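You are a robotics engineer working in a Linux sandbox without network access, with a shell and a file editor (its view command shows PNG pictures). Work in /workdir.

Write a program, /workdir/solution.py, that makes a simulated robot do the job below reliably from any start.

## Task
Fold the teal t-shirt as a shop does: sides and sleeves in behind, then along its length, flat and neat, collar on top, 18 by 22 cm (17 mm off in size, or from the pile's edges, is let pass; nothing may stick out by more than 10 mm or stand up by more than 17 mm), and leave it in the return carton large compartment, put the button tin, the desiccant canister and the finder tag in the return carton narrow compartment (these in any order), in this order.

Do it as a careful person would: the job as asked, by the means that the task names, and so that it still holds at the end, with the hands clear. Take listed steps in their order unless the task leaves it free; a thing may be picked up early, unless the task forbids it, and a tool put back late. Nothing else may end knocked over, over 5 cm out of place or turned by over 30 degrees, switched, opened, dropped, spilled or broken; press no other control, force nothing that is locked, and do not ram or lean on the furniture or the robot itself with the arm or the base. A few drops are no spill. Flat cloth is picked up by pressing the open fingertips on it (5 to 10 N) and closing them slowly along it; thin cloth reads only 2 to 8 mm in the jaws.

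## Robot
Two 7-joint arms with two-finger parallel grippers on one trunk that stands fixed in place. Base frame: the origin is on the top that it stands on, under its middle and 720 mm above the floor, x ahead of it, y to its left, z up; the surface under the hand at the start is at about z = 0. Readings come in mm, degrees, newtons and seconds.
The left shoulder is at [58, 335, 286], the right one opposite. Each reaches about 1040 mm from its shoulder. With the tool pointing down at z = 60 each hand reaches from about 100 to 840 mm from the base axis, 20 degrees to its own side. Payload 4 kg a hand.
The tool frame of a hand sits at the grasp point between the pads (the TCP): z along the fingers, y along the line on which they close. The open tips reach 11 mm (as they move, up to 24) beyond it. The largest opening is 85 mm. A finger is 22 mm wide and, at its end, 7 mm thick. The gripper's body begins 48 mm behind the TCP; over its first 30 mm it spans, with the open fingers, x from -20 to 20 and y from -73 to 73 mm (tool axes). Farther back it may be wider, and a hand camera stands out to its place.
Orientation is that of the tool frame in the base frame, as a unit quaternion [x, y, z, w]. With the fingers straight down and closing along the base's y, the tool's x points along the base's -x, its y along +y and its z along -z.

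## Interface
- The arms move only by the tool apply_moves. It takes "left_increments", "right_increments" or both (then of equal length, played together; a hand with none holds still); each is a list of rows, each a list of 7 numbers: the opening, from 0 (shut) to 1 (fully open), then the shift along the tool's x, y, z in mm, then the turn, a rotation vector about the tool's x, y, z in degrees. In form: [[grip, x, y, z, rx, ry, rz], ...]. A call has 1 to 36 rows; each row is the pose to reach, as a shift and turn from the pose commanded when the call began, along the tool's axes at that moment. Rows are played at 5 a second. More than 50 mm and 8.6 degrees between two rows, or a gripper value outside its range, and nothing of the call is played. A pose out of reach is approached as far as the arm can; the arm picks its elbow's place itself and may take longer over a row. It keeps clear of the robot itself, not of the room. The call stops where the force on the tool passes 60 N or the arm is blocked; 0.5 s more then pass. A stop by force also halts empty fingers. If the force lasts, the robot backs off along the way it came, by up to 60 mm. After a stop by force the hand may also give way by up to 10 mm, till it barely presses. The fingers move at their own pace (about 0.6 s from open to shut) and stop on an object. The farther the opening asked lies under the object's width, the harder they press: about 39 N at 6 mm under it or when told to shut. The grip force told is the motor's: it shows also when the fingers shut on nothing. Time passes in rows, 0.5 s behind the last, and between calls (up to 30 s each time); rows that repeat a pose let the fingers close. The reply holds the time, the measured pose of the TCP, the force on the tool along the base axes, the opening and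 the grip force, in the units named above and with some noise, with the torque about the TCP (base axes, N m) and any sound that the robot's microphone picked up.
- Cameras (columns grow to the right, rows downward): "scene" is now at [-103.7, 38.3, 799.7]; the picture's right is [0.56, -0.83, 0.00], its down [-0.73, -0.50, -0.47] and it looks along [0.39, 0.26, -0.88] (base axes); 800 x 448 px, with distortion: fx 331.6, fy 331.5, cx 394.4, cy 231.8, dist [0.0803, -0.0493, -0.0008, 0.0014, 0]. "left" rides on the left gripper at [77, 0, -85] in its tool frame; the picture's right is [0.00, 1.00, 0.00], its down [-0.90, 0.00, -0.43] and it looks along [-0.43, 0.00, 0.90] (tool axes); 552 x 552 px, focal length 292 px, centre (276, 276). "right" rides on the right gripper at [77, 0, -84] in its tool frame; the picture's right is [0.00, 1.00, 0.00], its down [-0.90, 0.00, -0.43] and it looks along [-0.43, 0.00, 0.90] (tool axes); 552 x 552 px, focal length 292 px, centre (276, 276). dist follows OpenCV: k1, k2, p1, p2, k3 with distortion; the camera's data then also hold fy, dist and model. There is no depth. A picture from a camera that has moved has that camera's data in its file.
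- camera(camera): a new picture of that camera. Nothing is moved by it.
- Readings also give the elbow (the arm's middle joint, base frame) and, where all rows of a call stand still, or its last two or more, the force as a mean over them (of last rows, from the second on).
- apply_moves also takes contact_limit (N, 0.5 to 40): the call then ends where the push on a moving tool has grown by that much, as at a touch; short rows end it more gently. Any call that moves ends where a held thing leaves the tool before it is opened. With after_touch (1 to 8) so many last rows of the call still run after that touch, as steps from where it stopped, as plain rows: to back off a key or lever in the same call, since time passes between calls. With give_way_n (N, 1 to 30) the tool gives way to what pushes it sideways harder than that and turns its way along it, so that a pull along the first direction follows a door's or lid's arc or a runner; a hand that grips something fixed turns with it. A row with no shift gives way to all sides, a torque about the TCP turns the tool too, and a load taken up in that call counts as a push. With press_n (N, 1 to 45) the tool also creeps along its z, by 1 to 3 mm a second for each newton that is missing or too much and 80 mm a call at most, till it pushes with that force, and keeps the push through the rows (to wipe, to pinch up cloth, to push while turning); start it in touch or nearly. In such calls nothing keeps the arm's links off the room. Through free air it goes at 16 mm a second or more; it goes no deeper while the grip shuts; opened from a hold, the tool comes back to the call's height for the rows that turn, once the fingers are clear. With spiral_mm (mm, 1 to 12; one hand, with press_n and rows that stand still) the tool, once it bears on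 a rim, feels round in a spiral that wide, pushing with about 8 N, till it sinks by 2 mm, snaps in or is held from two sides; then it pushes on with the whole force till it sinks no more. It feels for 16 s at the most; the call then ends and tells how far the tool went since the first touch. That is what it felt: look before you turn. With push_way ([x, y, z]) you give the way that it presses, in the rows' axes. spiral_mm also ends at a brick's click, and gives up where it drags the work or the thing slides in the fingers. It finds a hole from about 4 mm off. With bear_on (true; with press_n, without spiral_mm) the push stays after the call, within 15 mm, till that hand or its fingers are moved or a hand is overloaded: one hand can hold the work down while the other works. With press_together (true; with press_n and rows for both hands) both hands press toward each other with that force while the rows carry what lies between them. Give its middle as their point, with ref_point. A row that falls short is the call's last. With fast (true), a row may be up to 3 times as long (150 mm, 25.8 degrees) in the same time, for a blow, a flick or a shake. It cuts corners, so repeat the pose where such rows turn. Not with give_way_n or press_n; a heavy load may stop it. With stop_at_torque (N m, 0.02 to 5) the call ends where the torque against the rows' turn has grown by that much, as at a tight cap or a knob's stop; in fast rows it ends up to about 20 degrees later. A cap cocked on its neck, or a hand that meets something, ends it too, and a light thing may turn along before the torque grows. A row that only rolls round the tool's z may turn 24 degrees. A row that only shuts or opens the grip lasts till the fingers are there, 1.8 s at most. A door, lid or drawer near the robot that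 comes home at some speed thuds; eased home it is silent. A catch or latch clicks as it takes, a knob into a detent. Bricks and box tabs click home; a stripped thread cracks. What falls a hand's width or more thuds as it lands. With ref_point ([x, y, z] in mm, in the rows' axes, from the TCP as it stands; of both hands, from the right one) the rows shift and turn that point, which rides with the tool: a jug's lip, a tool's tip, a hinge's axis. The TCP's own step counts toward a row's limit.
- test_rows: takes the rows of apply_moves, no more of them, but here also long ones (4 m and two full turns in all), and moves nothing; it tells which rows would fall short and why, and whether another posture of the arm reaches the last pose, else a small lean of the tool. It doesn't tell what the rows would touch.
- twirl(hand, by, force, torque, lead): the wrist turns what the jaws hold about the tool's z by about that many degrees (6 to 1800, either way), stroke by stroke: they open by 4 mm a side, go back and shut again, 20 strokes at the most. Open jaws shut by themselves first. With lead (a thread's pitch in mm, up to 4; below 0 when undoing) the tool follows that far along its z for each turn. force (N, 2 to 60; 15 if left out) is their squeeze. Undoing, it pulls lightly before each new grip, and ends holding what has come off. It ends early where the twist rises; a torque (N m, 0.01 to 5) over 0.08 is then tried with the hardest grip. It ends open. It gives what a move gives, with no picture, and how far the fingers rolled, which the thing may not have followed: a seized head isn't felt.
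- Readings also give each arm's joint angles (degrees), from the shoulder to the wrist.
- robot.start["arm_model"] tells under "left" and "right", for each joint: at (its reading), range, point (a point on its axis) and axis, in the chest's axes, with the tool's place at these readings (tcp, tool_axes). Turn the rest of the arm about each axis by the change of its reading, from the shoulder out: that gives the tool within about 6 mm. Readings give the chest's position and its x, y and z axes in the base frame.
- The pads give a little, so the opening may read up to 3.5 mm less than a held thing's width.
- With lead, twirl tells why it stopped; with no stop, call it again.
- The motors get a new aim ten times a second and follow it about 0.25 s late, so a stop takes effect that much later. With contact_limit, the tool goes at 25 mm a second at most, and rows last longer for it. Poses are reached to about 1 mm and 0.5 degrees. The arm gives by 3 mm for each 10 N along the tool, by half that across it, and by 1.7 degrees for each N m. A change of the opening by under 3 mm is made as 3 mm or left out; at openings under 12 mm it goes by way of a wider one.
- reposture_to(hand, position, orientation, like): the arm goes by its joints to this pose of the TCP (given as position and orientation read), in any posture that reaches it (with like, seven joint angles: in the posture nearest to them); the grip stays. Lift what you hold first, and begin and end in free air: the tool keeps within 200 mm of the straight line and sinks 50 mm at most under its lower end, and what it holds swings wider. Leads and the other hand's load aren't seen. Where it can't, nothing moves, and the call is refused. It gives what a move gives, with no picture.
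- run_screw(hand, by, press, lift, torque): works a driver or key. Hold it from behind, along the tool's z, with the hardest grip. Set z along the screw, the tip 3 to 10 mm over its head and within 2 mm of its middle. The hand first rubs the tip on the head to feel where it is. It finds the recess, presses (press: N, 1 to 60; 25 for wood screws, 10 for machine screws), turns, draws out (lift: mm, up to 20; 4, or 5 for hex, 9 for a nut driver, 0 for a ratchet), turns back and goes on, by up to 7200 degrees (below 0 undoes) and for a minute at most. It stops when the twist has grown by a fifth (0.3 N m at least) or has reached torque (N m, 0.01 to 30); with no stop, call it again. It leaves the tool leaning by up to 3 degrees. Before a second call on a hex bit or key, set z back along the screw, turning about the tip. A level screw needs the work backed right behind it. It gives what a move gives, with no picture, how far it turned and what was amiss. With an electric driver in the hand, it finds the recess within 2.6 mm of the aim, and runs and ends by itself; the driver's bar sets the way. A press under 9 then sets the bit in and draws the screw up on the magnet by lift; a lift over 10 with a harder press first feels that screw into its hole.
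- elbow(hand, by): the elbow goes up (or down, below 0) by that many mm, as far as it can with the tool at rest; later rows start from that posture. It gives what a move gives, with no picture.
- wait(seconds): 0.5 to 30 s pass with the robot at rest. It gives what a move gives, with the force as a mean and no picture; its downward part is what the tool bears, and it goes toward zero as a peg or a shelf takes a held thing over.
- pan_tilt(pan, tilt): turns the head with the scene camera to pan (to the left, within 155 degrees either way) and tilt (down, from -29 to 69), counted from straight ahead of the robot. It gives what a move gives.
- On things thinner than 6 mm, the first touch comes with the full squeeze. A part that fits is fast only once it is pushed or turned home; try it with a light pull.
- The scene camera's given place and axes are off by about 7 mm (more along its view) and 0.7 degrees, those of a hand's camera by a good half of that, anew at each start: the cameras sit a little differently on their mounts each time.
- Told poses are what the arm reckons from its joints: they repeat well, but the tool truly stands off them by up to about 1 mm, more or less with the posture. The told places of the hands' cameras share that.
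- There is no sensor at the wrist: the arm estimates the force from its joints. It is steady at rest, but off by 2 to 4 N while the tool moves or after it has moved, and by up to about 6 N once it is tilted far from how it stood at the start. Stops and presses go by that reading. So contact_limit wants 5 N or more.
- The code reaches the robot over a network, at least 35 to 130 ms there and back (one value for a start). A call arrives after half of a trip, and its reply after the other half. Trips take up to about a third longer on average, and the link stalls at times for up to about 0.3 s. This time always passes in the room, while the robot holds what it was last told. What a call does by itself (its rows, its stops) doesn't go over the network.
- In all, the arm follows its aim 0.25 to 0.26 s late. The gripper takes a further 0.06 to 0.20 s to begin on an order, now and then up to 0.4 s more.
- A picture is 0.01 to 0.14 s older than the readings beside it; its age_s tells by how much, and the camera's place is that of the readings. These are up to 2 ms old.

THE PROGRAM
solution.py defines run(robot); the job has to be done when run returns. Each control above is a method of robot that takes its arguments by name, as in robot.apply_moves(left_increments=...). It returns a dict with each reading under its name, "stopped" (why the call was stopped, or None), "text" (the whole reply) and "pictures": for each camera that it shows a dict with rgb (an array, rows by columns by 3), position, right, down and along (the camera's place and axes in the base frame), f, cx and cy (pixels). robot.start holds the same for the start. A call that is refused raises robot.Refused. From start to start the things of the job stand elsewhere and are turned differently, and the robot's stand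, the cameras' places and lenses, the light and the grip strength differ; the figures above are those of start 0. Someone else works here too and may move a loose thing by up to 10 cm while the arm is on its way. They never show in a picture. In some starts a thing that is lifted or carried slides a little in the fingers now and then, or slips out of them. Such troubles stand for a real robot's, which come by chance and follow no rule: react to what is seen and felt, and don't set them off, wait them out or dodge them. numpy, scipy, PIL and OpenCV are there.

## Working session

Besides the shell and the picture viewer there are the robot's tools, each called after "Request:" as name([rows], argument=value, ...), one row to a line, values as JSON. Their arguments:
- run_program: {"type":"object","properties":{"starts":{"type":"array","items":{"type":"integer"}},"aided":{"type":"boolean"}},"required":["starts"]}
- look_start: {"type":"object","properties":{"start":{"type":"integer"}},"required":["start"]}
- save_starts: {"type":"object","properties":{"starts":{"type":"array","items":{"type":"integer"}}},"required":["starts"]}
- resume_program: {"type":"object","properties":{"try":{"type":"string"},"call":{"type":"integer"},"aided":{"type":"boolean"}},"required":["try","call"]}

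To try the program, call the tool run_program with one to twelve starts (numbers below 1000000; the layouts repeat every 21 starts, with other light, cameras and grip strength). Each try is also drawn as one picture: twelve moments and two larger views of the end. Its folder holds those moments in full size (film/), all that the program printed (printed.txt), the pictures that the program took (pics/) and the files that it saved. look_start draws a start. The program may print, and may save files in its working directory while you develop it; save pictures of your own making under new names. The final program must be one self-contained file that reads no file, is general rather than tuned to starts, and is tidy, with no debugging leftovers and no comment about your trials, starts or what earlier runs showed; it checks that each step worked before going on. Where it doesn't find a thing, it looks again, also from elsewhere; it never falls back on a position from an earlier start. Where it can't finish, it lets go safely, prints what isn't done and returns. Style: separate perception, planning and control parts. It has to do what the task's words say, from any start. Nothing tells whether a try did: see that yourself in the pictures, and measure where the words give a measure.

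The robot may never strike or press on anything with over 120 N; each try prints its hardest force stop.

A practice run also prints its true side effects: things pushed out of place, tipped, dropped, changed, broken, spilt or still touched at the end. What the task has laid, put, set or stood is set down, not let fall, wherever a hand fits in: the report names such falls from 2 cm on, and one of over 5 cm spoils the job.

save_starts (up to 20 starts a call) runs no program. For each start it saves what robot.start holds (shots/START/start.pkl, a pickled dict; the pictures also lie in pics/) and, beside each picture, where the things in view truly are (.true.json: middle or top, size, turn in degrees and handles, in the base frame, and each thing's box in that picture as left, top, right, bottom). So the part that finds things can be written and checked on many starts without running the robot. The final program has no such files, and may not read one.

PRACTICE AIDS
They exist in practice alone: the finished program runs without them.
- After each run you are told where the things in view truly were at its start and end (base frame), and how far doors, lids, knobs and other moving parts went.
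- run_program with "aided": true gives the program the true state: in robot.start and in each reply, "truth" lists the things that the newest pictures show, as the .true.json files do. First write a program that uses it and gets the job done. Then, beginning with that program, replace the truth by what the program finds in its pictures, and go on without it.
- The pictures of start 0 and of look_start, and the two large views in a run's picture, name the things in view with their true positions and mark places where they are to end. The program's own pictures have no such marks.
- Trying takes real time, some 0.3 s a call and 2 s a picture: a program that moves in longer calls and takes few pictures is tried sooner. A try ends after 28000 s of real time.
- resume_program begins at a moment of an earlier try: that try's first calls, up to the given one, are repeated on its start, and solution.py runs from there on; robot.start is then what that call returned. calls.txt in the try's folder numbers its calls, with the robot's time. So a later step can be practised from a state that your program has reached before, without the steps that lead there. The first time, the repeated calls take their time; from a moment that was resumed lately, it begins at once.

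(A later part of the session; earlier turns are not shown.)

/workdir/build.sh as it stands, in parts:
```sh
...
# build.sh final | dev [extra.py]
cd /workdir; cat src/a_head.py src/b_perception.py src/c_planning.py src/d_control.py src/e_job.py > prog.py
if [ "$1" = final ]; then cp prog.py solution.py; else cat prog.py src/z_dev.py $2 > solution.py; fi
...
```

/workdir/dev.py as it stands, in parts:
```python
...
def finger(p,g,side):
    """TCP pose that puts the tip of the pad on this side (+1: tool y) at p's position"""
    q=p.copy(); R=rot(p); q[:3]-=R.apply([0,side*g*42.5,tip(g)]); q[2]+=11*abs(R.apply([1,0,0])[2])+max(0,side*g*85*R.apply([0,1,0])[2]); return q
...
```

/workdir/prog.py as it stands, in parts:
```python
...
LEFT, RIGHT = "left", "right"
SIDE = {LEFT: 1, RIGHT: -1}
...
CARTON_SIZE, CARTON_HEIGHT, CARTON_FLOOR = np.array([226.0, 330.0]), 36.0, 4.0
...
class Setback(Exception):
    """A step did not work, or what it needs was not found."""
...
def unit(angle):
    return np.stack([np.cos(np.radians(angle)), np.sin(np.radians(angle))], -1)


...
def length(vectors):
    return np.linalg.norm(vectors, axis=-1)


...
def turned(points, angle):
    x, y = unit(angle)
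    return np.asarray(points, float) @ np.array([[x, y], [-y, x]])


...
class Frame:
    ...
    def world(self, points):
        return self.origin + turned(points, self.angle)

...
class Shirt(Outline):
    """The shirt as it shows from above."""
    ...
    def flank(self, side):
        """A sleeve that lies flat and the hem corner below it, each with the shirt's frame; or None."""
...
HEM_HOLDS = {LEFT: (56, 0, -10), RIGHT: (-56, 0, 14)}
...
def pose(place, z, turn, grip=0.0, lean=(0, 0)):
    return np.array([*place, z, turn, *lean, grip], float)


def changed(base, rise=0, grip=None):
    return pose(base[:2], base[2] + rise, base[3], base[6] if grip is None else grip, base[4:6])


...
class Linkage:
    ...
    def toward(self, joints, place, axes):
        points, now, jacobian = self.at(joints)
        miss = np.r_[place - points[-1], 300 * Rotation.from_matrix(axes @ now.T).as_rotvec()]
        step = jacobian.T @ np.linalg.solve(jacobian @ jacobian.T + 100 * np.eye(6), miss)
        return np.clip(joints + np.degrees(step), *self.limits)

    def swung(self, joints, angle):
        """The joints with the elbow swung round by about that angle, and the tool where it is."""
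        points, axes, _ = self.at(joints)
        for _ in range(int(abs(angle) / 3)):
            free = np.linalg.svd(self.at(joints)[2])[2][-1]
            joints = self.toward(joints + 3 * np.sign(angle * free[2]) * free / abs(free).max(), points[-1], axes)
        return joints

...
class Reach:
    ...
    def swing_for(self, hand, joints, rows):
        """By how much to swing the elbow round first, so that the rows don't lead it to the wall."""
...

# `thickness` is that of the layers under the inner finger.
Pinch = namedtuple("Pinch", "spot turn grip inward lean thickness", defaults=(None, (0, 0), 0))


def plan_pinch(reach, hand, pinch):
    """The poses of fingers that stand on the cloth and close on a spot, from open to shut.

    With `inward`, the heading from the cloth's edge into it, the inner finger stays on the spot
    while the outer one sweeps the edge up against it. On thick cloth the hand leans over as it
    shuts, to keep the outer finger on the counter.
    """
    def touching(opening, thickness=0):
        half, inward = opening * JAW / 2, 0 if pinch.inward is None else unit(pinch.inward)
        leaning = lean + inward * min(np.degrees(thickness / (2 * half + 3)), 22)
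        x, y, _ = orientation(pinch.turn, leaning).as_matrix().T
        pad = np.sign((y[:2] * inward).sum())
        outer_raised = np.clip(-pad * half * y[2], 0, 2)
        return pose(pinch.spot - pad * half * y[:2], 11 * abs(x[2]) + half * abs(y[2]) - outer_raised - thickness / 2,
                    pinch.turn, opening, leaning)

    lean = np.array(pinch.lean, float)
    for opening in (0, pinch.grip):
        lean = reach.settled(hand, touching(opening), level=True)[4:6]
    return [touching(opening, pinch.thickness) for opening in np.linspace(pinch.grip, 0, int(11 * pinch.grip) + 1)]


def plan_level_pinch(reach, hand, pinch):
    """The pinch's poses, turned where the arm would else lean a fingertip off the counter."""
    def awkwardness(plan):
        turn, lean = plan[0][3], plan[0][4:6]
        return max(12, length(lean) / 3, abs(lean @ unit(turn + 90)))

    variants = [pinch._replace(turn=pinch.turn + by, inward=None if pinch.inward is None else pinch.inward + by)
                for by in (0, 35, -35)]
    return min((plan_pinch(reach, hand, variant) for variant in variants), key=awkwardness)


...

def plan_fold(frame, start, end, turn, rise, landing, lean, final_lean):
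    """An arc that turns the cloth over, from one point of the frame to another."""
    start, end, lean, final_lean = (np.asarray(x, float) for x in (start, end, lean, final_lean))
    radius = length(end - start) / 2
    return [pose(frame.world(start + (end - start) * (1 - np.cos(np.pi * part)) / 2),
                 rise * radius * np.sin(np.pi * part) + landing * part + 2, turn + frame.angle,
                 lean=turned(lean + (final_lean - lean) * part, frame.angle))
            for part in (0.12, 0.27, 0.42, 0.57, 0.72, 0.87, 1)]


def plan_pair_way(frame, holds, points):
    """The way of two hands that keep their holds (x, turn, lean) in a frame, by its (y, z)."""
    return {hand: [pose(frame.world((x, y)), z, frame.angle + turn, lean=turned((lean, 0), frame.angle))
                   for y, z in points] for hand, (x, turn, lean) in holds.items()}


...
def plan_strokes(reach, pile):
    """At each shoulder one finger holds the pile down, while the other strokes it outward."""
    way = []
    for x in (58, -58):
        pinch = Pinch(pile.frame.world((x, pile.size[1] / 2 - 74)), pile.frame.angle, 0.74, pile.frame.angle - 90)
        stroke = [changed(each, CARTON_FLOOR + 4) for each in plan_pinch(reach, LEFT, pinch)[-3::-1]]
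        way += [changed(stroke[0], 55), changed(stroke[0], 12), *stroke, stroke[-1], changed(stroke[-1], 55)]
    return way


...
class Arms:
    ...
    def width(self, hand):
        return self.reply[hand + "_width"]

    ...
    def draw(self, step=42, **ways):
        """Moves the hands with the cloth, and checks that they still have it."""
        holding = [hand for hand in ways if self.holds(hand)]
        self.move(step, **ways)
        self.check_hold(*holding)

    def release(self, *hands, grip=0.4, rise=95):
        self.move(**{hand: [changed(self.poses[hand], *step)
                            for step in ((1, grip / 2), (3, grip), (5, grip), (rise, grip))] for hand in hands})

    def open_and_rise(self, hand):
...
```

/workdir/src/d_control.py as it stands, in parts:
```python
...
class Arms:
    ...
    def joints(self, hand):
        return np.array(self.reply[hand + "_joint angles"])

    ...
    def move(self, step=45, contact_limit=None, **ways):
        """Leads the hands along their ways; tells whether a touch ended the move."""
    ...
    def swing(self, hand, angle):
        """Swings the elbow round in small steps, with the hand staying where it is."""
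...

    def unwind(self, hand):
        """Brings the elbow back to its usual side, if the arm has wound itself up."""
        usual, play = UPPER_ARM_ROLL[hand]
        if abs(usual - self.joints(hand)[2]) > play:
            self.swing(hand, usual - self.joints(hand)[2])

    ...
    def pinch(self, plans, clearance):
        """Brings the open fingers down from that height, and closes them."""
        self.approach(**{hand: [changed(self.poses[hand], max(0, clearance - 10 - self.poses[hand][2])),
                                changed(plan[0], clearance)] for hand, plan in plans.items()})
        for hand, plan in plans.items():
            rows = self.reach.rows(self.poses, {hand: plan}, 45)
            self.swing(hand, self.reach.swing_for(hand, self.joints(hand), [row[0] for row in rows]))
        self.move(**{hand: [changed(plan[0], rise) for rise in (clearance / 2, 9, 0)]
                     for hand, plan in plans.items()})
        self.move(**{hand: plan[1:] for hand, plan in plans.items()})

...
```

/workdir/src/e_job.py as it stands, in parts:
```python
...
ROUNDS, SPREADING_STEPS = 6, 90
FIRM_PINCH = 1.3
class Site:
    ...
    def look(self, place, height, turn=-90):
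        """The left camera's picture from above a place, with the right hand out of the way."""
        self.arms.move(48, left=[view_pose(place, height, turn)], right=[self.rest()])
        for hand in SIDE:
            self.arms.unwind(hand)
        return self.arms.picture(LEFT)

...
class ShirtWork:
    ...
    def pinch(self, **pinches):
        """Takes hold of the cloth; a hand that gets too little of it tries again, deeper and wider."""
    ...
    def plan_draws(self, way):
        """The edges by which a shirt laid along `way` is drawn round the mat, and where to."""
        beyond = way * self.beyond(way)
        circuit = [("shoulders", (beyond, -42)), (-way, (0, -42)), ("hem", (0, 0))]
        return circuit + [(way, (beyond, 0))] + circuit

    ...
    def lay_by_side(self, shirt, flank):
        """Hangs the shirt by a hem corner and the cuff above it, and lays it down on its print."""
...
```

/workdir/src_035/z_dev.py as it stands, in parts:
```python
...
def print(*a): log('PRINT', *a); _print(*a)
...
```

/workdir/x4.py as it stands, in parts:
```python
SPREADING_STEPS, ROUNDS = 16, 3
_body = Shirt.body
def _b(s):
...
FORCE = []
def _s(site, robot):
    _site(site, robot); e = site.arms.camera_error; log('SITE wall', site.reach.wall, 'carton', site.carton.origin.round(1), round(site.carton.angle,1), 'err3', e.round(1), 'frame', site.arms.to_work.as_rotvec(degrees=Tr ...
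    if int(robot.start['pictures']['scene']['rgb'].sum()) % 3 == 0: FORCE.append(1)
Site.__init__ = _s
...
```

```bash
cd /workdir && cat src/e_job.py src/z_dev.py
```

```text
# ------------------------------------------------------------------------------------------ job

ROUNDS, SPREADING_STEPS = 6, 90
FIRM_PINCH = 1.3


class Site:
    """The robot at its counter: the wall, the carton, and the mat where the shirt is folded."""

    def __init__(self, robot):
        angle, distance = self.locate_wall(robot)
        to_work = Rotation.from_euler("z", -angle, degrees=True)
        self.reach = Reach(robot.start, to_work, -distance)
        self.arms = Arms(robot, to_work, self.reach)
        self.carton = self.locate_carton()
        self.calibrate()
        near_side = self.carton.world(rectangle(CARTON_SIZE))[:, 0].min()
        self.mat = Frame((min(305, near_side - 203), self.reach.wall + 496), 0)
        self.room = min(near_side - self.mat.origin[0] - 178, 50)  # between the mat and the carton

    @staticmethod
    def locate_wall(robot):
        reply = robot.start
        for pan in (20, -20, 60, None):
            try:
                return find_wall(Picture(reply["pictures"]["scene"], Rotation.identity()),
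                                 np.arange(-90, 90, 0.5), np.arange(250.0, 750, 6))
            except Setback:
                if pan is None:
                    raise
                robot.pan_tilt(pan=pan, tilt=55)
                reply = robot.camera(camera="scene")

    def from_head(self, find):
        """What `find` makes of the head camera's picture, turning the head till it is found."""
        for direction, tilt in ((-20, 58), (15, 55), (-50, 60), (-20, 68)):
            self.arms.aim_head(direction, tilt)
            try:
                return find(self.arms.picture("scene"))
            except Setback as setback:
                missing = setback
        raise missing

    def locate_carton(self):
        return self.from_head(lambda picture: find_carton(picture, (500, self.reach.wall + 380), (1100, 760)))

    def rest(self):
        return pose((70, self.reach.wall + 130), 230, 0, self.arms.poses[RIGHT][6], (-17, 0))

    def look(self, place, height, turn=-90):
        """The left camera's picture from above a place, with the right hand out of the way."""
        self.arms.move(48, left=[view_pose(place, height, turn)], right=[self.rest()])
        for hand in SIDE:
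            self.arms.unwind(hand)
        return self.arms.picture(LEFT)

    def calibrate(self):
        """Finds the left camera's error from two opposite views of the carton, then the wall."""
        for _ in range(3):
            pictures = [self.look(self.carton.origin, 500, turn) for turn in (90, -90)]
            error = find_camera_error(pictures, self.arms.to_work, self.carton.origin)
            self.carton = find_carton(pictures[1], self.carton.origin, (440, 540))
            if length(error / (16, 16, 32)) < 1:
                self.arms.camera_error = error
                break
        self.see_carton()
        picture = self.look((300, self.reach.wall + 220), 520)
        self.reach.wall = -find_wall(picture, np.arange(-3, 3.1, 0.5),
                                     np.arange(-40, 40, 2) - self.reach.wall)[1]

    def see_carton(self):
        """Finds the carton anew from above, and returns that picture."""
        try:
            picture = self.look(self.carton.origin, 480)
            self.carton = find_carton(picture, self.carton.origin, (520, 620))
        except Setback:
            place = self.locate_carton().origin
            picture = self.look(place, 500)
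            self.carton = find_carton(picture, place, (520, 620))
        return picture

    def large_compartment(self):
        """The large compartment's frame, its y away from the wall."""
        return Frame(self.carton.world((0, LARGE_MIDDLE)), wrapped(self.carton.angle, 180))

    def narrow_compartment(self):
        return Frame(self.carton.world((0, NARROW_MIDDLE)), self.carton.angle)


class ShirtWork:
    """Spreads the shirt face down with its collar to the wall, folds it and lays it in the carton."""

    def __init__(self, site):
        self.site, self.arms, self.reach, self.mat = site, site.arms, site.reach, site.mat
        self.hints, self.pulls, self.steps_left = [], 0, SPREADING_STEPS

    def do(self):
        """Folds the shirt, anew if it does not come out well; tells whether it did."""
        for rounds_left in reversed(range(ROUNDS)):
            try:
                shirt = self.spread()
                frame = shirt.body()[0]
                for side in (1, -1):
                    shirt = self.fold_side(shirt, frame, side)
                self.carry(self.fold_length(shirt, frame, strict=rounds_left > 0))
                self.flatten()
                if self.lies_well():
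                    return True
                if not rounds_left:
                    return False
            except Setback as setback:
                print("t-shirt:", setback)
                self.put_down()
        raise Setback("the t-shirt could not be folded")

    def survey(self, level=3):
        """The shirt as the left camera sees it from above the mat."""
        picture = self.site.look(self.mat.world((0, -210)), 580)
        return Shirt(picture, level, self.mat.world((150, -150)), (1100, 760))

    def aside(self, turn=0):
        return pose(self.mat.world((330, 70)), 360, turn)

    def pinch(self, **pinches):
        """Takes hold of the cloth; a hand that gets too little of it tries again, deeper and wider."""
        hands = list(pinches)
        for attempt in range(3):
            if attempt:
                self.arms.release(*pinches, rise=35)
            plans = {hand: plan_level_pinch(self.reach, hand, pinch) for hand, pinch in pinches.items()}
            for wide, *_ in plans.values():
                fingers = Frame(wide[:2], wide[3]).world(rectangle((22, wide[6] * JAW + 14)))
                if self.site.carton.gap(fingers, CARTON_SIZE).min() < 10:
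                    raise Setback("the fingers would come too near to the carton")
            self.arms.pinch(plans, 45 if attempt else 120)
            pinches = {hand: pinch._replace(grip=min(pinch.grip + 0.13, 1), spot=pinch.spot + (
                           0 if pinch.inward is None else 7 * unit(pinch.inward)))
                       for hand, pinch in pinches.items() if self.arms.width(hand) < FIRM_PINCH}
            if not pinches:
                break
        self.arms.check_hold(*hands)

    def put_down(self):
        """Takes empty hands out of the way, lowers what the others hold onto the mat, and lets go."""
        arms, poses = self.arms, self.arms.poses
        holding = [hand for hand in SIDE if arms.holds(hand)]
        for hand in set(SIDE) - set(holding):
            arms.release(hand)
            arms.move(**{hand: [self.aside() if hand == LEFT else self.site.rest()]})
        high = [hand for hand in holding if poses[hand][2] > 130]
        if high:
            arms.move(**{hand: [pose(self.mat.world((SIDE[hand] * 90, -180)), max(poses[hand][2], 300), 0),
                                pose(self.mat.world((SIDE[hand] * 110, -280)), 40, 0)] for hand in high})
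        if holding:
            arms.release(*holding)

    def spread(self):
        """Works on the shirt as its state allows, till it lies flat on the mat."""
        side_lays, draws = 0, self.plan_draws(1)
        while self.steps_left:
            self.steps_left -= 1
            shirt = self.survey()
            frame, miss, _ = shirt.body()
            flanks = [flank for flank in map(shirt.flank, (1, -1)) if flank]
            offset = self.mat.local(frame.origin)
            laid = (miss < 19 and abs(frame.angle) < 12 and length(offset) < 110
                    and len(shirt.points) > 0.76 * SHIRT_AREA and not shirt.shows_print)
            if laid and length(offset) < 25 and shirt.is_flat(1 if draws else 1.9):
                return shirt
            try:
                if (self.site.carton.gap(shirt.points, CARTON_SIZE) == 0).mean() > 0.3:
                    self.fetch_back(shirt)
                elif laid and draws:
                    self.draw_out(shirt, frame, *draws.pop(0))
                elif flanks and side_lays < 2:
                    side_lays += 1
                    draws = self.plan_draws(self.lay_by_side(shirt, min(flanks, key=lambda flank: flank.miss)))
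                else:
                    side_lays = 0
                    self.pull_out(shirt)
            except Setback as setback:
                print("t-shirt:", setback)
                self.put_down()
        raise Setback("the t-shirt would not lie flat")

    def plan_draws(self, way):
        """The edges by which a shirt laid along `way` is drawn round the mat, and where to."""
        beyond = way * self.beyond(way)
        circuit = [("shoulders", (beyond, -42)), (-way, (0, -42)), ("hem", (0, 0))]
        return circuit + [(way, (beyond, 0))] + circuit

    def beyond(self, way):
        return self.site.room if way > 0 else np.clip(self.mat.origin[0] - 255, 0, 50)

    def fetch_back(self, shirt):
        """Lifts the shirt out of the carton, and lays it on the mat."""
        goal = self.site.large_compartment()
        inside = shirt.points[goal.gap(shirt.points, LARGE_SIZE - 110) == 0]
        if not len(inside):
            return self.pull_out(shirt)
        pinch = Pinch(inside[shirt.depth(inside).argmax()], goal.angle - 90, 0.6)
        self.arms.pinch({LEFT: [changed(each, CARTON_FLOOR + 1) for each in plan_pinch(self.reach, LEFT, pinch)]}, 120)
        self.arms.check_hold(LEFT)
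        self.arms.draw(left=[pose(goal.world((-30, -30)), 420, -90)])
        self.put_down()

    def pull_out(self, shirt):
        """Hangs the shirt by a tip, takes the tip farthest from it too, and lays it out by both."""
        arms, mat = self.arms, self.mat
        tip, inward = choose_tip(shirt, self.reach, self.site.carton, self.hints)
        spot, self.hints = tip + 24 * unit(inward), [(tip, -1)]
        turn = self.reach.turn_for(RIGHT, spot, inward, 20)
        arms.move(left=[self.aside()])
        self.pinch(right=Pinch(spot, turn, 0.6))
        top, end = mat.world((195 + 0.75 * (mat.origin[0] - 305), -100)), np.array([80, mat.origin[1] - 360])
        final = -60 if abs(wrapped(turn - inward)) < 90 else 120
        low = 560 - length(top - end)
        arms.draw(right=[pose(spot + (0, -20), 180, turn), pose(top - (40, 20), 400, final)]
                  + 3 * [pose(top, 560, final)])
        arms.draw(right=[pose((top + end) / 2, (560 + low) / 2, final), pose(end, low, final)],
                  left=[self.aside(-45), pose(mat.world((270, 10)), 380, -90)])

        arms.move(48, left=[view_pose(top + (-90, -60), 480, -90)])
        rope = Shirt(arms.picture(LEFT), 3, top + (-150, -100), (700, 600))
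        tip, inward = rope.tip(length(rope.rim - end))
        spot = tip + 19 * unit(inward)
        turn = self.reach.turn_for(LEFT, spot, inward + 90, -45)
        span = min(0.95 * (length(spot - end) + 0.75 * low), 430)
        self.pinch(left=Pinch(spot, turn, 0.44, inward))

        lack = 50 - self.site.room
        left = mat.world((152 - 2 * lack, -65))
        right, hang = left - span * unit(18 + 0.3 * lack), np.array([left[0] + 80, self.reach.wall + 85])
        arms.draw(left=[pose(tip + (0, -30), 180, turn)] + 3 * [pose(hang, 350, turn)],
                  right=[pose(end + (15, 0), 220, final)] + 3 * [pose(hang + (-span, 15), 350, final)])
        arms.draw(left=[pose(left + (40, -170), 180, turn), pose(left, 11, turn)],
                  right=[pose(right + (35, -90), 180, final), pose(right, 20, final)])
        arms.release(LEFT, RIGHT, grip=0.4)
        self.pulls += 1
        self.hints = [(left, 1 if self.pulls % 3 else -1), (right, -1)]

    def lay_by_side(self, shirt, flank):
        """Hangs the shirt by a hem corner and the cuff above it, and lays it down on its print."""
        side, sleeve, hem, _ = flank
        limit = self.reach.bearing(RIGHT, sleeve.world((side * CUFF[0], CUFF[1]))) + 150
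        self.pinch(left=side_pinch(shirt, hem, side, -PINCH_DEPTH, -90),
                   right=side_pinch(shirt, sleeve, side, CUFF[1] + 4, min(90, limit - sleeve.angle)))
        turns, now = {LEFT: -90, RIGHT: 90}, dict(self.arms.poses)
        inward = side * unit(hem.angle)
        self.arms.draw(**{hand: [pose(now[hand][:2] - (z - 370) * inward, z - 280, now[hand][3])]
                          + 3 * [pose(self.mat.world((120, y - 10)), z, turns[hand])]
                          for hand, y, z in ((LEFT, -PINCH_DEPTH, 451), (RIGHT, CUFF[1], 540))})
        hanging = Shirt(self.arms.picture("scene"), 300, self.mat.world((150, -200)), (700, 700))
        way = -1 if hanging.shows_print else 1
        self.arms.draw(36, **plan_side_lay(self.mat, turns, way, self.beyond(way)))
        self.hints, self.pulls = [], 0
        self.arms.release(LEFT, RIGHT)
        return way

    def draw_out(self, shirt, frame, edge, offset):
        """Takes an edge with both hands, and draws the shirt smooth over the counter by it."""
        holds, goal = plan_holds(shirt, frame, edge), Frame(self.mat.world(offset), 0)
        self.pinch(**{hand: pinch for hand, (pinch, _) in holds.items()})
        ways = {}
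        for hand, (pinch, place) in holds.items():
            now, end, turn = self.arms.poses[hand], goal.world(place), pinch.turn - frame.angle
            ways[hand] = [pose(now[:2] + part * (end - now[:2]), z, turn, lean=now[4:6])
                          for part, z in ((0.25, 20), (0.9, 16), (1, 7))]
        self.arms.draw(16, **ways)
        self.arms.release(LEFT, RIGHT, grip=0.35)

    def fold_side(self, shirt, frame, side):
        """Turns one side with its sleeve onto the back."""
        pinches, arcs = {}, {}
        for hand, y, turn, line in ((LEFT, -16, -90, 86), (RIGHT, CUFF[1] + 14, 90, 84)):
            pinches[hand] = side_pinch(shirt, frame, side, y, turn)
            x = frame.local(pinches[hand].spot)[0]
            arcs[hand] = plan_fold(frame, (x, y), (2 * side * line - x, y), turn, 0.75, 8, (0, 0), (25 * side, 0))
        self.pinch(**pinches)
        self.arms.draw(30, **arcs)
        self.arms.release(LEFT, RIGHT, grip=0.35)
        shirt = self.survey(level=6)
        reaches = [[each * shirt.edge(frame, 0, each, y, 40) for y in (-40, -130, -220, -310)]
                   for each in {1, side}]
        if abs(np.mean(reaches, 0) - 88).max() > (13 if side > 0 else 9):
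            raise Setback("the side fold is off its line")
        return shirt

    def fold_length(self, strip, frame, strict):
        """Lifts the hem, which draws the strip clear of the wall, and turns it over onto the collar."""
        middle = np.mean([strip.edge(frame, 0, side, y) for side in (1, -1) for y in (-60, -200, -340)])
        frame = Frame(frame.world((middle, 0)), frame.angle)
        self.pinch(**plan_hem_pinches(strip, frame))
        self.arms.draw(30, **plan_pair_way(frame, HEM_HOLDS, [(-28, 60), (-15, 170), (-80, 180), (-145, 168)]))
        collar = Shirt(self.arms.picture(LEFT), 3, frame.world((0, -350)), (320, 240))
        end = collar.edge(frame, 1, -1, 0, 4) + HEM_DEPTH + 16
        self.arms.draw(30, **plan_pair_way(frame, HEM_HOLDS,
                                           [(end + 118, 155), (end + 55, 120), (end + 15, 70), (end, 22)]))
        self.arms.release(LEFT, RIGHT)
        place = self.mat.world((0, -240))
        pile = Pile(self.site.look(place, 450), 12, place)
        print("t-shirt: folded to", pile.size.round())
        if strict and (abs(pile.size - PILE_SIZE - (5, 8)).max() > 19 or pile.fill < 0.83):
            raise Setback("the halves do not lie on each other")
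        return pile

    def carry(self, pile):
        """Takes the pile by hem and collar together, and lays it in the carton with the collar up."""
        self.site.see_carton()
        frame, y = pile.frame, 58 - pile.size[1] / 2
        pinches = plan_corner_pinches(pile, y)
        holds = {hand: (frame.local(pinch.spot)[0], 0, -4 * SIDE[hand]) for hand, pinch in pinches.items()}
        self.arms.move(48, **{hand: [pose(frame.world((110 * side, y)), 200, pinches[hand].turn)]
                              for hand, side in SIDE.items()})
        self.pinch(**pinches)
        self.arms.draw(30, **plan_pair_way(frame, holds, [(y + 15, 70)]))
        self.arms.draw(30, **plan_pair_way(frame, holds, [(y + 85, 170), (y + 105, 265)]))
        goal = self.site.large_compartment()
        self.arms.draw(40, **plan_pair_way(goal, holds, 3 * [(-175, 265)]))
        self.arms.draw(25, **plan_pair_way(goal, holds, [(-175, 190), (-75, 165), (3, 115), (47, 55), (60, 18)]))
        self.arms.release(LEFT, RIGHT)

    def see_pile(self):
        """The pile in the carton, and whether it lies within the large compartment."""
        picture, goal = self.site.see_carton(), self.site.large_compartment()
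        pile = Pile(picture, 16, goal.origin)
        return pile, goal.gap(pile.rim, LARGE_SIZE).max() < 4

    def flatten(self):
        """Strokes the shoulders smooth where they were held, and pats the pile flat."""
        pile, within = self.see_pile()
        if not within or abs(pile.size - PILE_SIZE).max() > 40:
            raise Setback("the pile has not landed well in the carton")
        self.arms.move(30, left=plan_strokes(self.reach, pile))
        self.arms.move(48, left=plan_pats(pile))

    def lies_well(self):
        pile, within = self.see_pile()
        print(f"t-shirt: pile of {pile.size[0]:.0f} by {pile.size[1]:.0f} mm, "
              f"{pile.sticks_out():.0f} mm stick out")
        return (within and pile.shows_chest() and pile.fill > 0.87 and pile.sticks_out() <= 10
                and abs(pile.size - PILE_SIZE - 1).max() <= 15)


class ThingWork:
    """Puts one small thing in the narrow compartment with the left hand."""

    def __init__(self, site, thing):
        self.site, self.arms, self.reach = site, site.arms, site.reach
        self.thing = self.shape = thing

    def do(self):
        """Puts the thing in, unless it is there; tells whether it is seen there in the end."""
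        for rounds_left in reversed(range(ROUNDS)):
            try:
                frame, others = self.search()
                if self.is_in(frame):
                    return True
                if rounds_left:
                    self.put_in(*self.pick_up(frame, others))
            except Setback as setback:
                print(self.thing.name + ":", setback)
                self.arms.let_go(LEFT)
                # From now on, allow for its having fallen on its side.
                self.shape = self.thing._replace(length=max(self.thing.length, self.thing.height))
        return False

    def is_in(self, frame):
        return self.site.narrow_compartment().gap(frame.origin, NARROW_SIZE - 14) == 0

    def find(self, picture, thing, place, size):
        return find_thing(picture, thing, place, size, self.site.carton, self.reach.wall)

    def search(self):
        """The thing's frame and the outlines of the things near it."""
        picture = self.site.see_carton()
        frame = self.find(picture, self.thing, self.site.narrow_compartment().origin, (300, 300))
        if frame and self.is_in(frame):
            return frame, []
        for offset in ((-70, 150), (90, 170), (-220, 60), (-350, -150), (0, -250)):
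            place = self.site.carton.world(offset)
            picture = self.site.look(place, 470, self.reach.turn_for(LEFT, place, 90, -90))
            frames = {each: self.find(picture, each, place, (700, 500)) for each in THINGS}
            if frames[self.thing]:
                return frames[self.thing], [frame.world(polyline(rectangle((each.length, each.width)), 5))
                                            for each, frame in frames.items() if frame and each != self.thing]
        raise Setback(f"the {self.thing.name} is not in view")

    def pick_up(self, frame, others):
        arms, thing = self.arms, self.thing
        obstacles = np.vstack(others + [self.site.carton.world(polyline(rectangle(CARTON_SIZE), 5))])
        for _ in range(4):
            grasp = plan_grasp(self.reach, self.shape, frame, obstacles)
            arms.approach(left=[changed(arms.poses[LEFT], 0, grasp[6]), changed(grasp, 70)])
            seen = self.find(arms.picture(LEFT), thing, frame.origin, (300, 300))
            if seen is None:
                raise Setback("it is no longer where it was")
            moved, frame = length(seen.origin - frame.origin), seen
            if moved < 8:
                break
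        grasp[:2] = frame.origin
        arms.approach(left=[changed(grasp, 40)])
        if arms.move(contact_limit=10, left=[grasp]):
            raise Setback("a finger met something")
        arms.move(left=3 * [changed(grasp, 0, 0)])
        self.check_hold()
        arms.move(30, left=[changed(grasp, CARTON_HEIGHT + 12, 0)])
        self.check_hold()
        return frame, grasp

    def check_hold(self):
        if self.arms.width(LEFT) < self.thing.width - 6:
            raise Setback("it is not in the fingers")

    def put_in(self, frame, grasp):
        """Sets the thing down in its slot or, if it does not go down there, back where it stood."""
        setting = plan_setting(self.reach, self.shape, frame, grasp, self.site.carton)
        for place in (setting, grasp):
            height = grasp[2] + CARTON_HEIGHT + 12
            self.arms.move(30, left=[changed(each, height - each[2], 0) for each in (self.arms.poses[LEFT], place)])
            self.check_hold()
            self.arms.move(contact_limit=7, left=[changed(place, -2, 0)])
            if self.arms.poses[LEFT][2] < place[2] + 12:
                break
        self.arms.open_and_rise(LEFT)


def do_job(site, done):
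    shirt_work = ShirtWork(site)
    done["teal t-shirt"] = shirt_work.do()
    for _ in range(2):
        for thing in THINGS:
            done[thing.name] = ThingWork(site, thing).do()
    done["teal t-shirt"] = shirt_work.lies_well()


def run(robot):
    done = dict.fromkeys(["teal t-shirt"] + [thing.name for thing in THINGS], False)
    site = None
    try:
        site = Site(robot)
        do_job(site, done)
    except (Setback, robot.Refused) as reason:
        print("stopped:", reason)
        for hand in SIDE if site else ():
            with suppress(Setback):
                site.arms.let_go(hand)
    undone = [name for name in done if not done[name]]
    print("not done: " + ", ".join(undone) if undone else "done")


# ---- development logging
import time as _time, inspect as _inspect, traceback as _tb
_W = Rotation.from_euler('z', -45, degrees=True)
def log(*a):
    with open('log.txt', 'a') as f: _print(' '.join(map(str, a)).replace(', ', ','), file=f)
_print = print
def print(*a): log('PRINT', *a); _print(*a)
class _Proxy:
    def __init__(s, r): s.r = r; s.start = r.start; s.Refused = r.Refused; s.n = 0; s.t0 = _time.time(); s.truth(r.start, 'start')
    def truth(s, r, tag):
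        o = []
        for t in r.get('truth', []):
            i = lambda x: np.round(_W.apply(x)).astype(int).tolist()
            if 'shirt' in t['name']: o += ['k', i(t['own_corners']), 'neck', i(t['neck']), 'top', t['top_z'], 'open', t['lies_open']]
            elif 'centre' in t and getattr(s, 'things', 0): o += [t['name'][:3], i(t['centre']), t.get('tilt')]
        log('    ', tag, *o)
    def __getattr__(s, name):
        def call(**kw):
            st = [f.function for f in _inspect.stack(0)[1:9] if f.function not in ('move', 'run', '_run', 'do', 'call', '<lambda>', '<dictcomp>', '<listcomp>', 'picture', 'from_head', 'approach')]
            st = [x for i, x in enumerate(st) if x not in st[:i]][:2]
            s.things = any(x in ('search', 'pick_up', 'put_in') for x in st)
            r = getattr(s.r, name)(**kw); s.n += 1
            if name == 'camera': s.truth(r, f"[{s.n}] {kw['camera']}"); return r
            def f(h):
                R = _W * Rotation.from_quat(r[h + '_orientation']); z = R.apply([0, 0, 1]); p = _W.apply(r[h + '_position']) + z * tip_reach(r[h + '_width'] / 85)
                return f"{h[0].upper()}{np.round(p).astype(int).tolist()} t{heading(R.apply([1,0,0])):.0f} l{np.round(unit(heading(z))*np.degrees(np.arccos(min(1,-z[2])))).astype(int).tolist()} w{r[h+'_width']} F{np.round(r[h+'_ft_force']).astype(int).tolist()}"
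            n = len(kw.get('left_increments', kw.get('right_increments', [])))
            log(f"[{s.n} {_time.time()-s.t0:.0f} t={r['time']}] {'<'.join(st)} {name if name!='apply_moves' else n} {f('left')} | {f('right')} {(r['stopped'] or '')[:90]}")
            with open('joints.txt', 'a') as g: _print(s.n, st[0], *[f"{h[0].upper()} q{np.round(r[h+'_joint angles']).astype(int).tolist()} e{np.round(_W.apply(r[h+'_elbow'])).astype(int).tolist()}".replace(' ', '') for h in SIDE], file=g)
            for l in r['text'].split('\n'):
                if ':' not in l[:28] and 'allow a turn' not in l and not l.startswith('stopped'): log('   NOTE', l[:170])
            return r
        return call
_run = run
def run(robot):
    robot = _Proxy(robot)
    try: (globals().get('dev') or _run)(robot)
    except Exception: log(_tb.format_exc()); raise
```

```bash
cd /workdir && ls runs | tail -5 && ls runs/$(ls runs | tail -1) && grep -h "keeps its posture" -r runs/*036*/*/printed.txt runs/*036*/printed.txt 2>/dev/null | sort | uniq -c; awk 'length>120' prog.py | wc -l; awk 'length>110' prog.py | wc -l
```

```text
036_start43
036_start44
036_start47
036_start48
036_start49
calls.txt
film
film.png
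joints.txt
log.txt
pics
printed.txt
solution.py
      4 the right arm keeps its posture: it found no way there; nothing moved
0
12
```

```bash
cd /workdir && for d in runs/036_*; do if grep -q "keeps its posture" $d/printed.txt; then echo == $d; grep -n -B3 -A4 "keeps its posture" $d/log.txt | cut -c1-220; n=$(grep -B1 "keeps its posture" $d/log.txt | head -1 | sed 's/^\[\([0-9]*\).*/\1/'); awk -v n=$n '$1>=n-4 && $1<=n+4' $d/joints.txt; fi; done
```

```text
== runs/036_start36
109-     [99] left k [[290,-262,6],[343,-268,4],[254,-186,16],[329,-183,22]] neck [325,-275,2] top 40.0 open 0.27
110-[100 1144 t=208.2] carry<do_job 12 L[423,-224,200] t4 l[0,0] w0.0 F[-1,0,0] | R[204,-238,199] t4 l[0,0] w0.0 F[0,-2,2] 
111-[101 1145 t=209.6] pinch<carry 4 L[386,-263,120] t4 l[-3,3] w73.3 F[1,1,-1] | R[246,-272,120] t4 l[2,4] w73.3 F[-2,-1,1] 
112:PRINT the right arm keeps its posture: it found no way there; nothing moved
113-[102 1154 t=211.2] pinch<carry 5 L[386,-263,4] t4 l[-3,4] w73.7 F[0,0,6] | R[247,-271,4] t4 l[3,4] w74.1 F[-2,0,10] 
114-[103 1203 t=213.6] pinch<carry 9 L[383,-231,5] t4 l[-3,17] w6.6 F[2,-2,14] | R[247,-238,5] t3 l[4,18] w8.6 F[2,-3,15] 
115-[104 1228 t=214.7] draw<carry 3 L[382,-211,70] t4 l[-4,0] w6.2 F[0,0,-1] | R[243,-221,70] t4 l[4,0] w6.6 F[-1,-1,0] 
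116-[105 1269 t=217.1] draw<carry 9 L[376,-121,265] t4 l[-4,0] w6.2 F[0,0,-1] | R[236,-131,265] t4 l[4,0] w6.6 F[-1,0,-1] 
97 swing Lq[-20,14,16,77,-14,87,81]e[374,152,693] Rq[53,12,16,107,-1,78,9]e[-103,-269,697]
98 swing Lq[-31,14,1,77,-10,86,77]e[378,172,694] Rq[53,12,16,107,-1,78,9]e[-103,-269,697]
100 carry Lq[57,27,47,96,-21,67,-54]e[243,1,660] Rq[59,17,12,103,-4,61,2]e[-70,-251,688]
101 pinch Lq[55,39,41,93,-29,64,-53]e[235,-75,610] Rq[50,28,11,106,-13,46,18]e[4,-264,659]
102 pinch Lq[51,50,35,98,-38,50,-47]e[246,-133,553] Rq[45,41,5,111,-18,27,23]e[84,-279,605]
103 pinch Lq[53,55,38,88,-30,67,-55]e[235,-155,523] Rq[30,42,-8,111,-27,29,37]e[79,-352,599]
104 draw Lq[53,35,38,110,-34,48,-44]e[248,-54,627] Rq[61,31,13,111,-12,35,8]e[18,-221,646]
105 draw Lq[68,6,50,106,-8,72,-65]e[265,145,704] Rq[77,18,18,90,-5,70,-10]e[-79,-212,687]
== runs/036_start37
476-     [434] left k [[298,-262,4],[353,-260,8],[279,-175,16],[359,-178,14]] neck [322,-274,4] top 48.0 open 0.27
477-[435 5341 t=1042.6] carry<do_job 12 L[431,-223,200] t2 l[0,0] w0.0 F[0,1,1] | R[211,-229,200] t2 l[0,0] w0.0 F[0,-1,-1] 
478-[436 5344 t=1045.0] pinch<carry 4 L[391,-261,121] t2 l[-3,4] w73.2 F[1,0,1] | R[251,-265,120] t2 l[3,4] w72.8 F[0,-1,-1] 
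479:PRINT the right arm keeps its posture: it found no way there; nothing moved
480-[437 5352 t=1046.8] pinch<carry 5 L[391,-261,4] t2 l[-3,4] w74.0 F[-1,0,7] | R[252,-264,4] t2 l[3,4] w74.0 F[-1,-1,6] 
481-[438 5398 t=1049.8] pinch<carry 9 L[390,-228,5] t2 l[-4,18] w6.4 F[3,-4,15] | R[254,-231,5] t1 l[3,18] w8.5 F[1,-4,12] 
482-[439 5416 t=1051.0] draw<carry 3 L[389,-209,70] t1 l[-4,0] w6.4 F[-1,0,-1] | R[250,-213,70] t1 l[4,0] w7.5 F[-1,-2,-2] 
483-[440 5441 t=1053.4] draw<carry 9 L[388,-120,265] t1 l[-4,0] w6.4 F[-1,0,-1] | R[247,-123,265] t1 l[4,0] w7.5 F[0,-1,0] 
433 look Lq[-11,14,29,78,-17,88,83]e[368,136,693] Rq[53,12,16,106,-1,79,10]e[-100,-268,696]
435 carry Lq[66,34,66,95,-32,73,-39]e[200,-36,632] Rq[62,18,14,101,-5,61,0]e[-64,-242,686]
436 pinch Lq[63,45,58,93,-41,71,-41]e[191,-100,578] Rq[52,28,11,106,-13,45,14]e[4,-259,658]
437 pinch Lq[59,56,50,98,-51,58,-34]e[200,-152,519] Rq[48,41,7,111,-19,27,21]e[85,-267,603]
438 pinch Lq[58,60,52,88,-41,73,-43]e[198,-170,489] Rq[32,42,-8,110,-27,30,33]e[84,-346,597]
439 draw Lq[62,42,56,110,-46,56,-29]e[199,-82,597] Rq[62,32,13,109,-12,36,4]e[23,-215,643]
440 draw Lq[88,14,82,106,-18,75,-47]e[211,105,693] Rq[77,19,17,87,-5,71,-13]e[-69,-205,682]
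== runs/036_start38
142-     [128] left k [[276,-259,15],[345,-262,7],[254,-187,16],[338,-192,16]] neck [307,-277,2] top 51.0 open 0.27
143-[129 1447 t=269.6] carry<do_job 12 L[413,-229,200] t2 l[0,0] w0.0 F[1,1,0] | R[193,-235,200] t1 l[0,0] w0.0 F[0,-2,-1] 
144-[130 1450 t=271.1] pinch<carry 4 L[374,-267,120] t2 l[-3,4] w73.6 F[0,-1,0] | R[237,-271,121] t1 l[3,4] w72.8 F[-1,-1,-1] 
145:PRINT the right arm keeps its posture: it found no way there; nothing moved
146-[131 1461 t=272.9] pinch<carry 5 L[375,-267,4] t2 l[-3,4] w74.8 F[0,0,8] | R[238,-270,3] t1 l[3,4] w74.0 F[-1,-2,5] 
147-[132 1528 t=276.0] pinch<carry 9 L[374,-234,5] t2 l[-3,18] w8.4 F[2,-5,14] | R[239,-236,4] t0 l[3,18] w9.6 F[1,-2,13] 
148-[133 1563 t=277.9] draw<carry 3 L[372,-216,70] t2 l[-4,0] w7.2 F[1,0,-1] | R[236,-219,70] t1 l[4,0] w8.0 F[1,0,-2] 
149-[134 1608 t=280.2] draw<carry 9 L[371,-126,265] t1 l[-4,0] w7.2 F[0,-1,-2] | R[234,-129,265] t1 l[4,0] w8.0 F[0,-2,-3] 
127 look Lq[-17,14,21,78,-15,88,82]e[373,146,693] Rq[54,12,18,107,-1,78,10]e[-104,-268,697]
129 carry Lq[65,30,58,95,-27,70,-47]e[210,-16,646] Rq[61,16,13,105,-4,60,0]e[-79,-249,691]
130 pinch Lq[61,42,50,93,-35,67,-47]e[205,-86,594] Rq[52,26,12,108,-13,44,15]e[-5,-260,663]
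131 pinch Lq[57,53,43,98,-45,54,-40]e[213,-141,538] Rq[46,40,5,113,-19,25,22]e[80,-276,608]
132 pinch Lq[57,58,45,88,-36,70,-49]e[207,-160,507] Rq[30,42,-9,112,-26,28,33]e[76,-355,601]
133 draw Lq[60,38,48,110,-41,52,-37]e[212,-66,612] Rq[63,30,14,112,-12,35,5]e[14,-216,648]
134 draw Lq[81,8,65,106,-12,73,-59]e[245,132,701] Rq[76,17,16,90,-4,70,-14]e[-81,-215,687]
== runs/036_start47
110-     [100] left k [[274,-266,9],[333,-269,8],[256,-190,17],[357,-189,14]] neck [310,-281,2] top 44.0 open 0.26
111-[101 1139 t=209.0] carry<do_job 12 L[411,-237,201] t1 l[0,0] w0.0 F[0,1,0] | R[191,-240,201] t0 l[0,0] w0.0 F[0,0,1] 
112-[102 1142 t=211.2] pinch<carry 4 L[371,-275,121] t1 l[-3,4] w73.2 F[-1,1,0] | R[233,-276,121] t0 l[3,4] w74.0 F[-1,0,1] 
113:PRINT the right arm keeps its posture: it found no way there; nothing moved
114-[103 1152 t=212.8] pinch<carry 5 L[372,-275,4] t1 l[-3,4] w74.0 F[-1,2,6] | R[234,-275,3] t1 l[3,4] w74.8 F[-1,-2,8] 
115-[104 1204 t=215.2] pinch<carry 9 L[372,-242,5] t1 l[-3,18] w8.4 F[0,-2,13] | R[236,-241,5] t-0 l[4,18] w6.8 F[2,-2,16] 
116-[105 1239 t=217.1] draw<carry 3 L[371,-223,70] t0 l[-4,0] w7.2 F[-1,0,-1] | R[233,-224,71] t1 l[4,0] w6.4 F[-1,0,0] 
117-[106 1288 t=220.2] draw<carry 9 L[370,-133,264] t0 l[-4,0] w7.2 F[-2,1,-1] | R[232,-134,264] t1 l[4,0] w6.4 F[0,-2,1] 
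98 swing Lq[-16,14,22,78,-15,88,82]e[373,144,693] Rq[50,12,14,107,0,78,9]e[-105,-273,698]
99 swing Lq[-25,14,10,77,-12,87,79]e[376,161,694] Rq[50,12,14,107,0,78,9]e[-105,-273,698]
101 carry Lq[60,28,49,94,-23,68,-51]e[230,-9,653] Rq[61,15,13,105,-4,60,0]e[-81,-250,691]
102 pinch Lq[58,40,43,91,-30,65,-52]e[223,-80,604] Rq[49,26,10,109,-12,44,14]e[-7,-267,664]
103 pinch Lq[54,51,37,96,-39,52,-45]e[228,-136,546] Rq[45,40,5,114,-18,24,20]e[78,-282,609]
104 pinch Lq[54,56,39,86,-31,68,-52]e[225,-157,516] Rq[28,42,-10,113,-25,28,32]e[74,-362,602]
105 draw Lq[56,37,41,108,-36,50,-42]e[231,-63,619] Rq[61,30,12,112,-10,34,3]e[14,-224,650]
106 draw Lq[70,8,52,104,-10,73,-60]e[256,130,702] Rq[75,17,15,90,-3,70,-15]e[-81,-218,688]
```

```bash
cd /workdir && cp -r src src_036b && python - <<'EOF'
import re
p='src/e_job.py'; s=open(p).read()
s=s.replace('''        """The shirt as the left camera sees it from above the mat."""
        picture = self.site.look(self.mat.world((0, -210)), 580)
        return Shirt(picture, level, self.mat.world((150, -150)), (1100, 760))
''','''        """The shirt as the left camera sees it from above the mat, or else from elsewhere."""
        for offset in ((0, -210), (0, 0), (330, -150)):
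            picture = self.site.look(self.mat.world(offset), 580)
            with suppress(Setback):
                return Shirt(picture, level, self.mat.world((150, -150)), (1100, 760))
        raise Setback("the t-shirt is not in view")
''')
s=s.replace('''        print("t-shirt: folded to", pile.size.round())
''','')
s=s.replace('''                              for hand, side in SIDE.items()})
        self.pinch(**pinches)
''','''                              for hand, side in SIDE.items()})
        self.arms.prepare({hand: plan_pinch(self.reach, hand, pinch) for hand, pinch in pinches.items()})
        self.pinch(**pinches)
''')
open(p,'w').write(s)
p='src/d_control.py'; s=open(p).read()
s=s.replace('''        for hand, plan in plans.items():
            rows = self.reach.rows(self.poses, {hand: plan}, 45)
            self.swing(hand, self.reach.swing_for(hand, self.joints(hand), [row[0] for row in rows]))
        self.move(**{hand: [changed(plan[0], rise)''','''        self.prepare(plans)
        self.move(**{hand: [changed(plan[0], rise)''')
s=s.replace('''    def unwind(self, hand):
''','''    def prepare(self, ways):
        """Swings the elbows round beforehand, where the ways would else lead them to the wall."""
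        for hand, way in ways.items():
            rows = self.reach.rows(self.poses, {hand: way}, 45)
            self.swing(hand, self.reach.swing_for(hand, self.joints(hand), [row[0] for row in rows]))

    def unwind(self, hand):
''')
open(p,'w').write(s)
p='x4.py'; s=open(p).read()
s=s.replace("SPREADING_STEPS, ROUNDS = 16, 3\n","SPREADING_STEPS, ROUNDS = 50, 4\n")
s=s.replace("% 3 == 0: FORCE.append(1)","% 3 == 7: FORCE.append(1)")
open(p,'w').write(s)
EOF
./build.sh dev x4.py && timeout 500 python mock4.py 2>&1 | tail -12; awk 'length>110 {print FILENAME": "FNR": "length}' src/[a-e]*.py
```

```text
1411 solution.py
t-shirt: pile of 170 by 215 mm, 5 mm stick out
desiccant canister: the desiccant canister is not in view
desiccant canister: the desiccant canister is not in view
desiccant canister: the desiccant canister is not in view
desiccant canister: the desiccant canister is not in view
desiccant canister: the desiccant canister is not in view
desiccant canister: the desiccant canister is not in view
desiccant canister: the desiccant canister is not in view
desiccant canister: the desiccant canister is not in view
t-shirt: pile of 170 by 215 mm, 5 mm stick out
not done: button tin, desiccant canister, finder tag
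24.425047397613525
src/c_planning.py: 89: 114
src/c_planning.py: 202: 118
src/c_planning.py: 208: 115
src/c_planning.py: 217: 112
src/c_planning.py: 317: 114
src/d_control.py: 121: 112
src/e_job.py: 180: 111
src/e_job.py: 205: 119
src/e_job.py: 281: 114
src/e_job.py: 297: 111
src/e_job.py: 323: 113
src/e_job.py: 423: 116
```

```bash
cd /workdir && python - <<'EOF'
def sub(p, pairs):
    s=open(p).read()
    for a,b in pairs:
        assert s.count(a)==1,(p,a,s.count(a))
        s=s.replace(a,b)
    open(p,'w').write(s)
sub('src/c_planning.py',[
('''            joints = self.toward(joints + 3 * np.sign(angle * free[2]) * free / abs(free).max(), points[-1], axes)
''','''            step = 3 * np.sign(angle * free[2]) * free / abs(free).max()
            joints = self.toward(joints + step, points[-1], axes)
'''),
('''        return pose(pinch.spot - pad * half * y[:2], 11 * abs(x[2]) + half * abs(y[2]) - outer_raised - thickness / 2,
                    pinch.turn, opening, leaning)
''','''        height = 11 * abs(x[2]) + half * abs(y[2]) - outer_raised - thickness / 2
        return pose(pinch.spot - pad * half * y[:2], height, pinch.turn, opening, leaning)
'''),
('''    return [touching(opening, pinch.thickness) for opening in np.linspace(pinch.grip, 0, int(11 * pinch.grip) + 1)]
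''','''    openings = np.linspace(pinch.grip, 0, int(11 * pinch.grip) + 1)
    return [touching(opening, pinch.thickness) for opening in openings]
'''),
('''    variants = [pinch._replace(turn=pinch.turn + by, inward=None if pinch.inward is None else pinch.inward + by)
                for by in (0, 35, -35)]
    return min((plan_pinch(reach, hand, variant) for variant in variants), key=awkwardness)
''','''    return min((plan_pinch(reach, hand, pinch.swivelled(by)) for by in (0, 35, -35)), key=awkwardness)
'''),
('''# `thickness` is that of the layers under the inner finger.
Pinch = namedtuple("Pinch", "spot turn grip inward lean thickness", defaults=(None, (0, 0), 0))
''','''class Pinch(namedtuple("Pinch", "spot turn grip inward lean thickness", defaults=(None, (0, 0), 0))):
    """Where and how to take hold of cloth; `thickness` is that of the layers under the inner finger."""

    def swivelled(self, by):
        return self._replace(turn=self.turn + by, inward=None if self.inward is None else self.inward + by)

    def deepened(self):
        shift = 0 if self.inward is None else 7 * unit(self.inward)
        return self._replace(spot=self.spot + shift, grip=min(self.grip + 0.13, 1))
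'''),
('''        pinch = Pinch(pile.frame.world((x, pile.size[1] / 2 - 74)), pile.frame.angle, 0.74, pile.frame.angle - 90)
''','''        spot = pile.frame.world((x, pile.size[1] / 2 - 74))
        pinch = Pinch(spot, pile.frame.angle, 0.74, pile.frame.angle - 90)
'''),
])
sub('src/d_control.py',[
('''        self.move(**{hand: [changed(self.poses[hand], *step)
                            for step in ((1, grip / 2), (3, grip), (5, grip), (rise, grip))] for hand in hands})
''','''        steps = (1, grip / 2), (3, grip), (5, grip), (rise, grip)
        self.move(**{hand: [changed(self.poses[hand], *step) for step in steps] for hand in hands})
'''),
])
sub('src/e_job.py',[
('''            pinches = {hand: pinch._replace(grip=min(pinch.grip + 0.13, 1), spot=pinch.spot + (
                           0 if pinch.inward is None else 7 * unit(pinch.inward)))
                       for hand, pinch in pinches.items() if self.arms.width(hand) < FIRM_PINCH}
''','''            pinches = {hand: pinch.deepened() for hand, pinch in pinches.items()
                       if self.arms.width(hand) < FIRM_PINCH}
'''),
('''                    draws = self.plan_draws(self.lay_by_side(shirt, min(flanks, key=lambda flank: flank.miss)))
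''','''                    way = self.lay_by_side(shirt, min(flanks, key=lambda flank: flank.miss))
                    draws = self.plan_draws(way)
'''),
('''        self.arms.pinch({LEFT: [changed(each, CARTON_FLOOR + 1) for each in plan_pinch(self.reach, LEFT, pinch)]}, 120)
''','''        plan = [changed(each, CARTON_FLOOR + 1) for each in plan_pinch(self.reach, LEFT, pinch)]
        self.arms.pinch({LEFT: plan}, 120)
'''),
('''            arcs[hand] = plan_fold(frame, (x, y), (2 * side * line - x, y), turn, 0.75, 8, (0, 0), (25 * side, 0))
''','''            arcs[hand] = plan_fold(frame, (x, y), (2 * side * line - x, y), turn, (25 * side, 0))
'''),
('''        self.arms.draw(30, **plan_pair_way(frame, HEM_HOLDS, [(-28, 60), (-15, 170), (-80, 180), (-145, 168)]))
''','''        self.arms.draw(30, **plan_pair_way(frame, HEM_HOLDS,
                                           [(-28, 60), (-15, 170), (-80, 180), (-145, 168)]))
'''),
('''        self.arms.draw(25, **plan_pair_way(goal, holds, [(-175, 190), (-75, 165), (3, 115), (47, 55), (60, 18)]))
''','''        self.arms.draw(25, **plan_pair_way(goal, holds,
                                           [(-175, 190), (-75, 165), (3, 115), (47, 55), (60, 18)]))
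'''),
('''            self.arms.move(30, left=[changed(each, height - each[2], 0) for each in (self.arms.poses[LEFT], place)])
''','''            self.arms.move(30, left=[changed(each, height - each[2], 0)
                                     for each in (self.arms.poses[LEFT], place)])
'''),
])
sub('src/c_planning.py',[
('''def plan_fold(frame, start, end, turn, rise, landing, lean, final_lean):
    """An arc that turns the cloth over, from one point of the frame to another."""
    start, end, lean, final_lean = (np.asarray(x, float) for x in (start, end, lean, final_lean))
    radius = length(end - start) / 2
    return [pose(frame.world(start + (end - start) * (1 - np.cos(np.pi * part)) / 2),
                 rise * radius * np.sin(np.pi * part) + landing * part + 2, turn + frame.angle,
                 lean=turned(lean + (final_lean - lean) * part, frame.angle))
''','''def plan_fold(frame, start, end, turn, final_lean):
    """An arc that turns the cloth over, from one point of the frame to another."""
    across = np.subtract(end, start)
    return [pose(frame.world(start + across * (1 - np.cos(np.pi * part)) / 2),
                 0.375 * length(across) * np.sin(np.pi * part) + 8 * part + 2, turn + frame.angle,
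                 lean=part * turned(final_lean, frame.angle))
''')])
EOF
grep -n "plan_fold" src/*.py; ./build.sh dev x4.py && timeout 500 python mock4.py 2>&1 | tail -4; awk 'length>110 {print FILENAME": "FNR": "length}' src/[a-e]*.py; python -m pyflakes prog.py 2>&1 | head
```

```text
src/c_planning.py:289:def plan_fold(frame, start, end, turn, final_lean):
src/e_job.py:282:            arcs[hand] = plan_fold(frame, (x, y), (2 * side * line - x, y), turn, (25 * side, 0))
1422 solution.py
desiccant canister: the desiccant canister is not in view
t-shirt: pile of 170 by 215 mm, 5 mm stick out
not done: button tin, desiccant canister, finder tag
25.255593061447144
python3.13: No module named pyflakes
```

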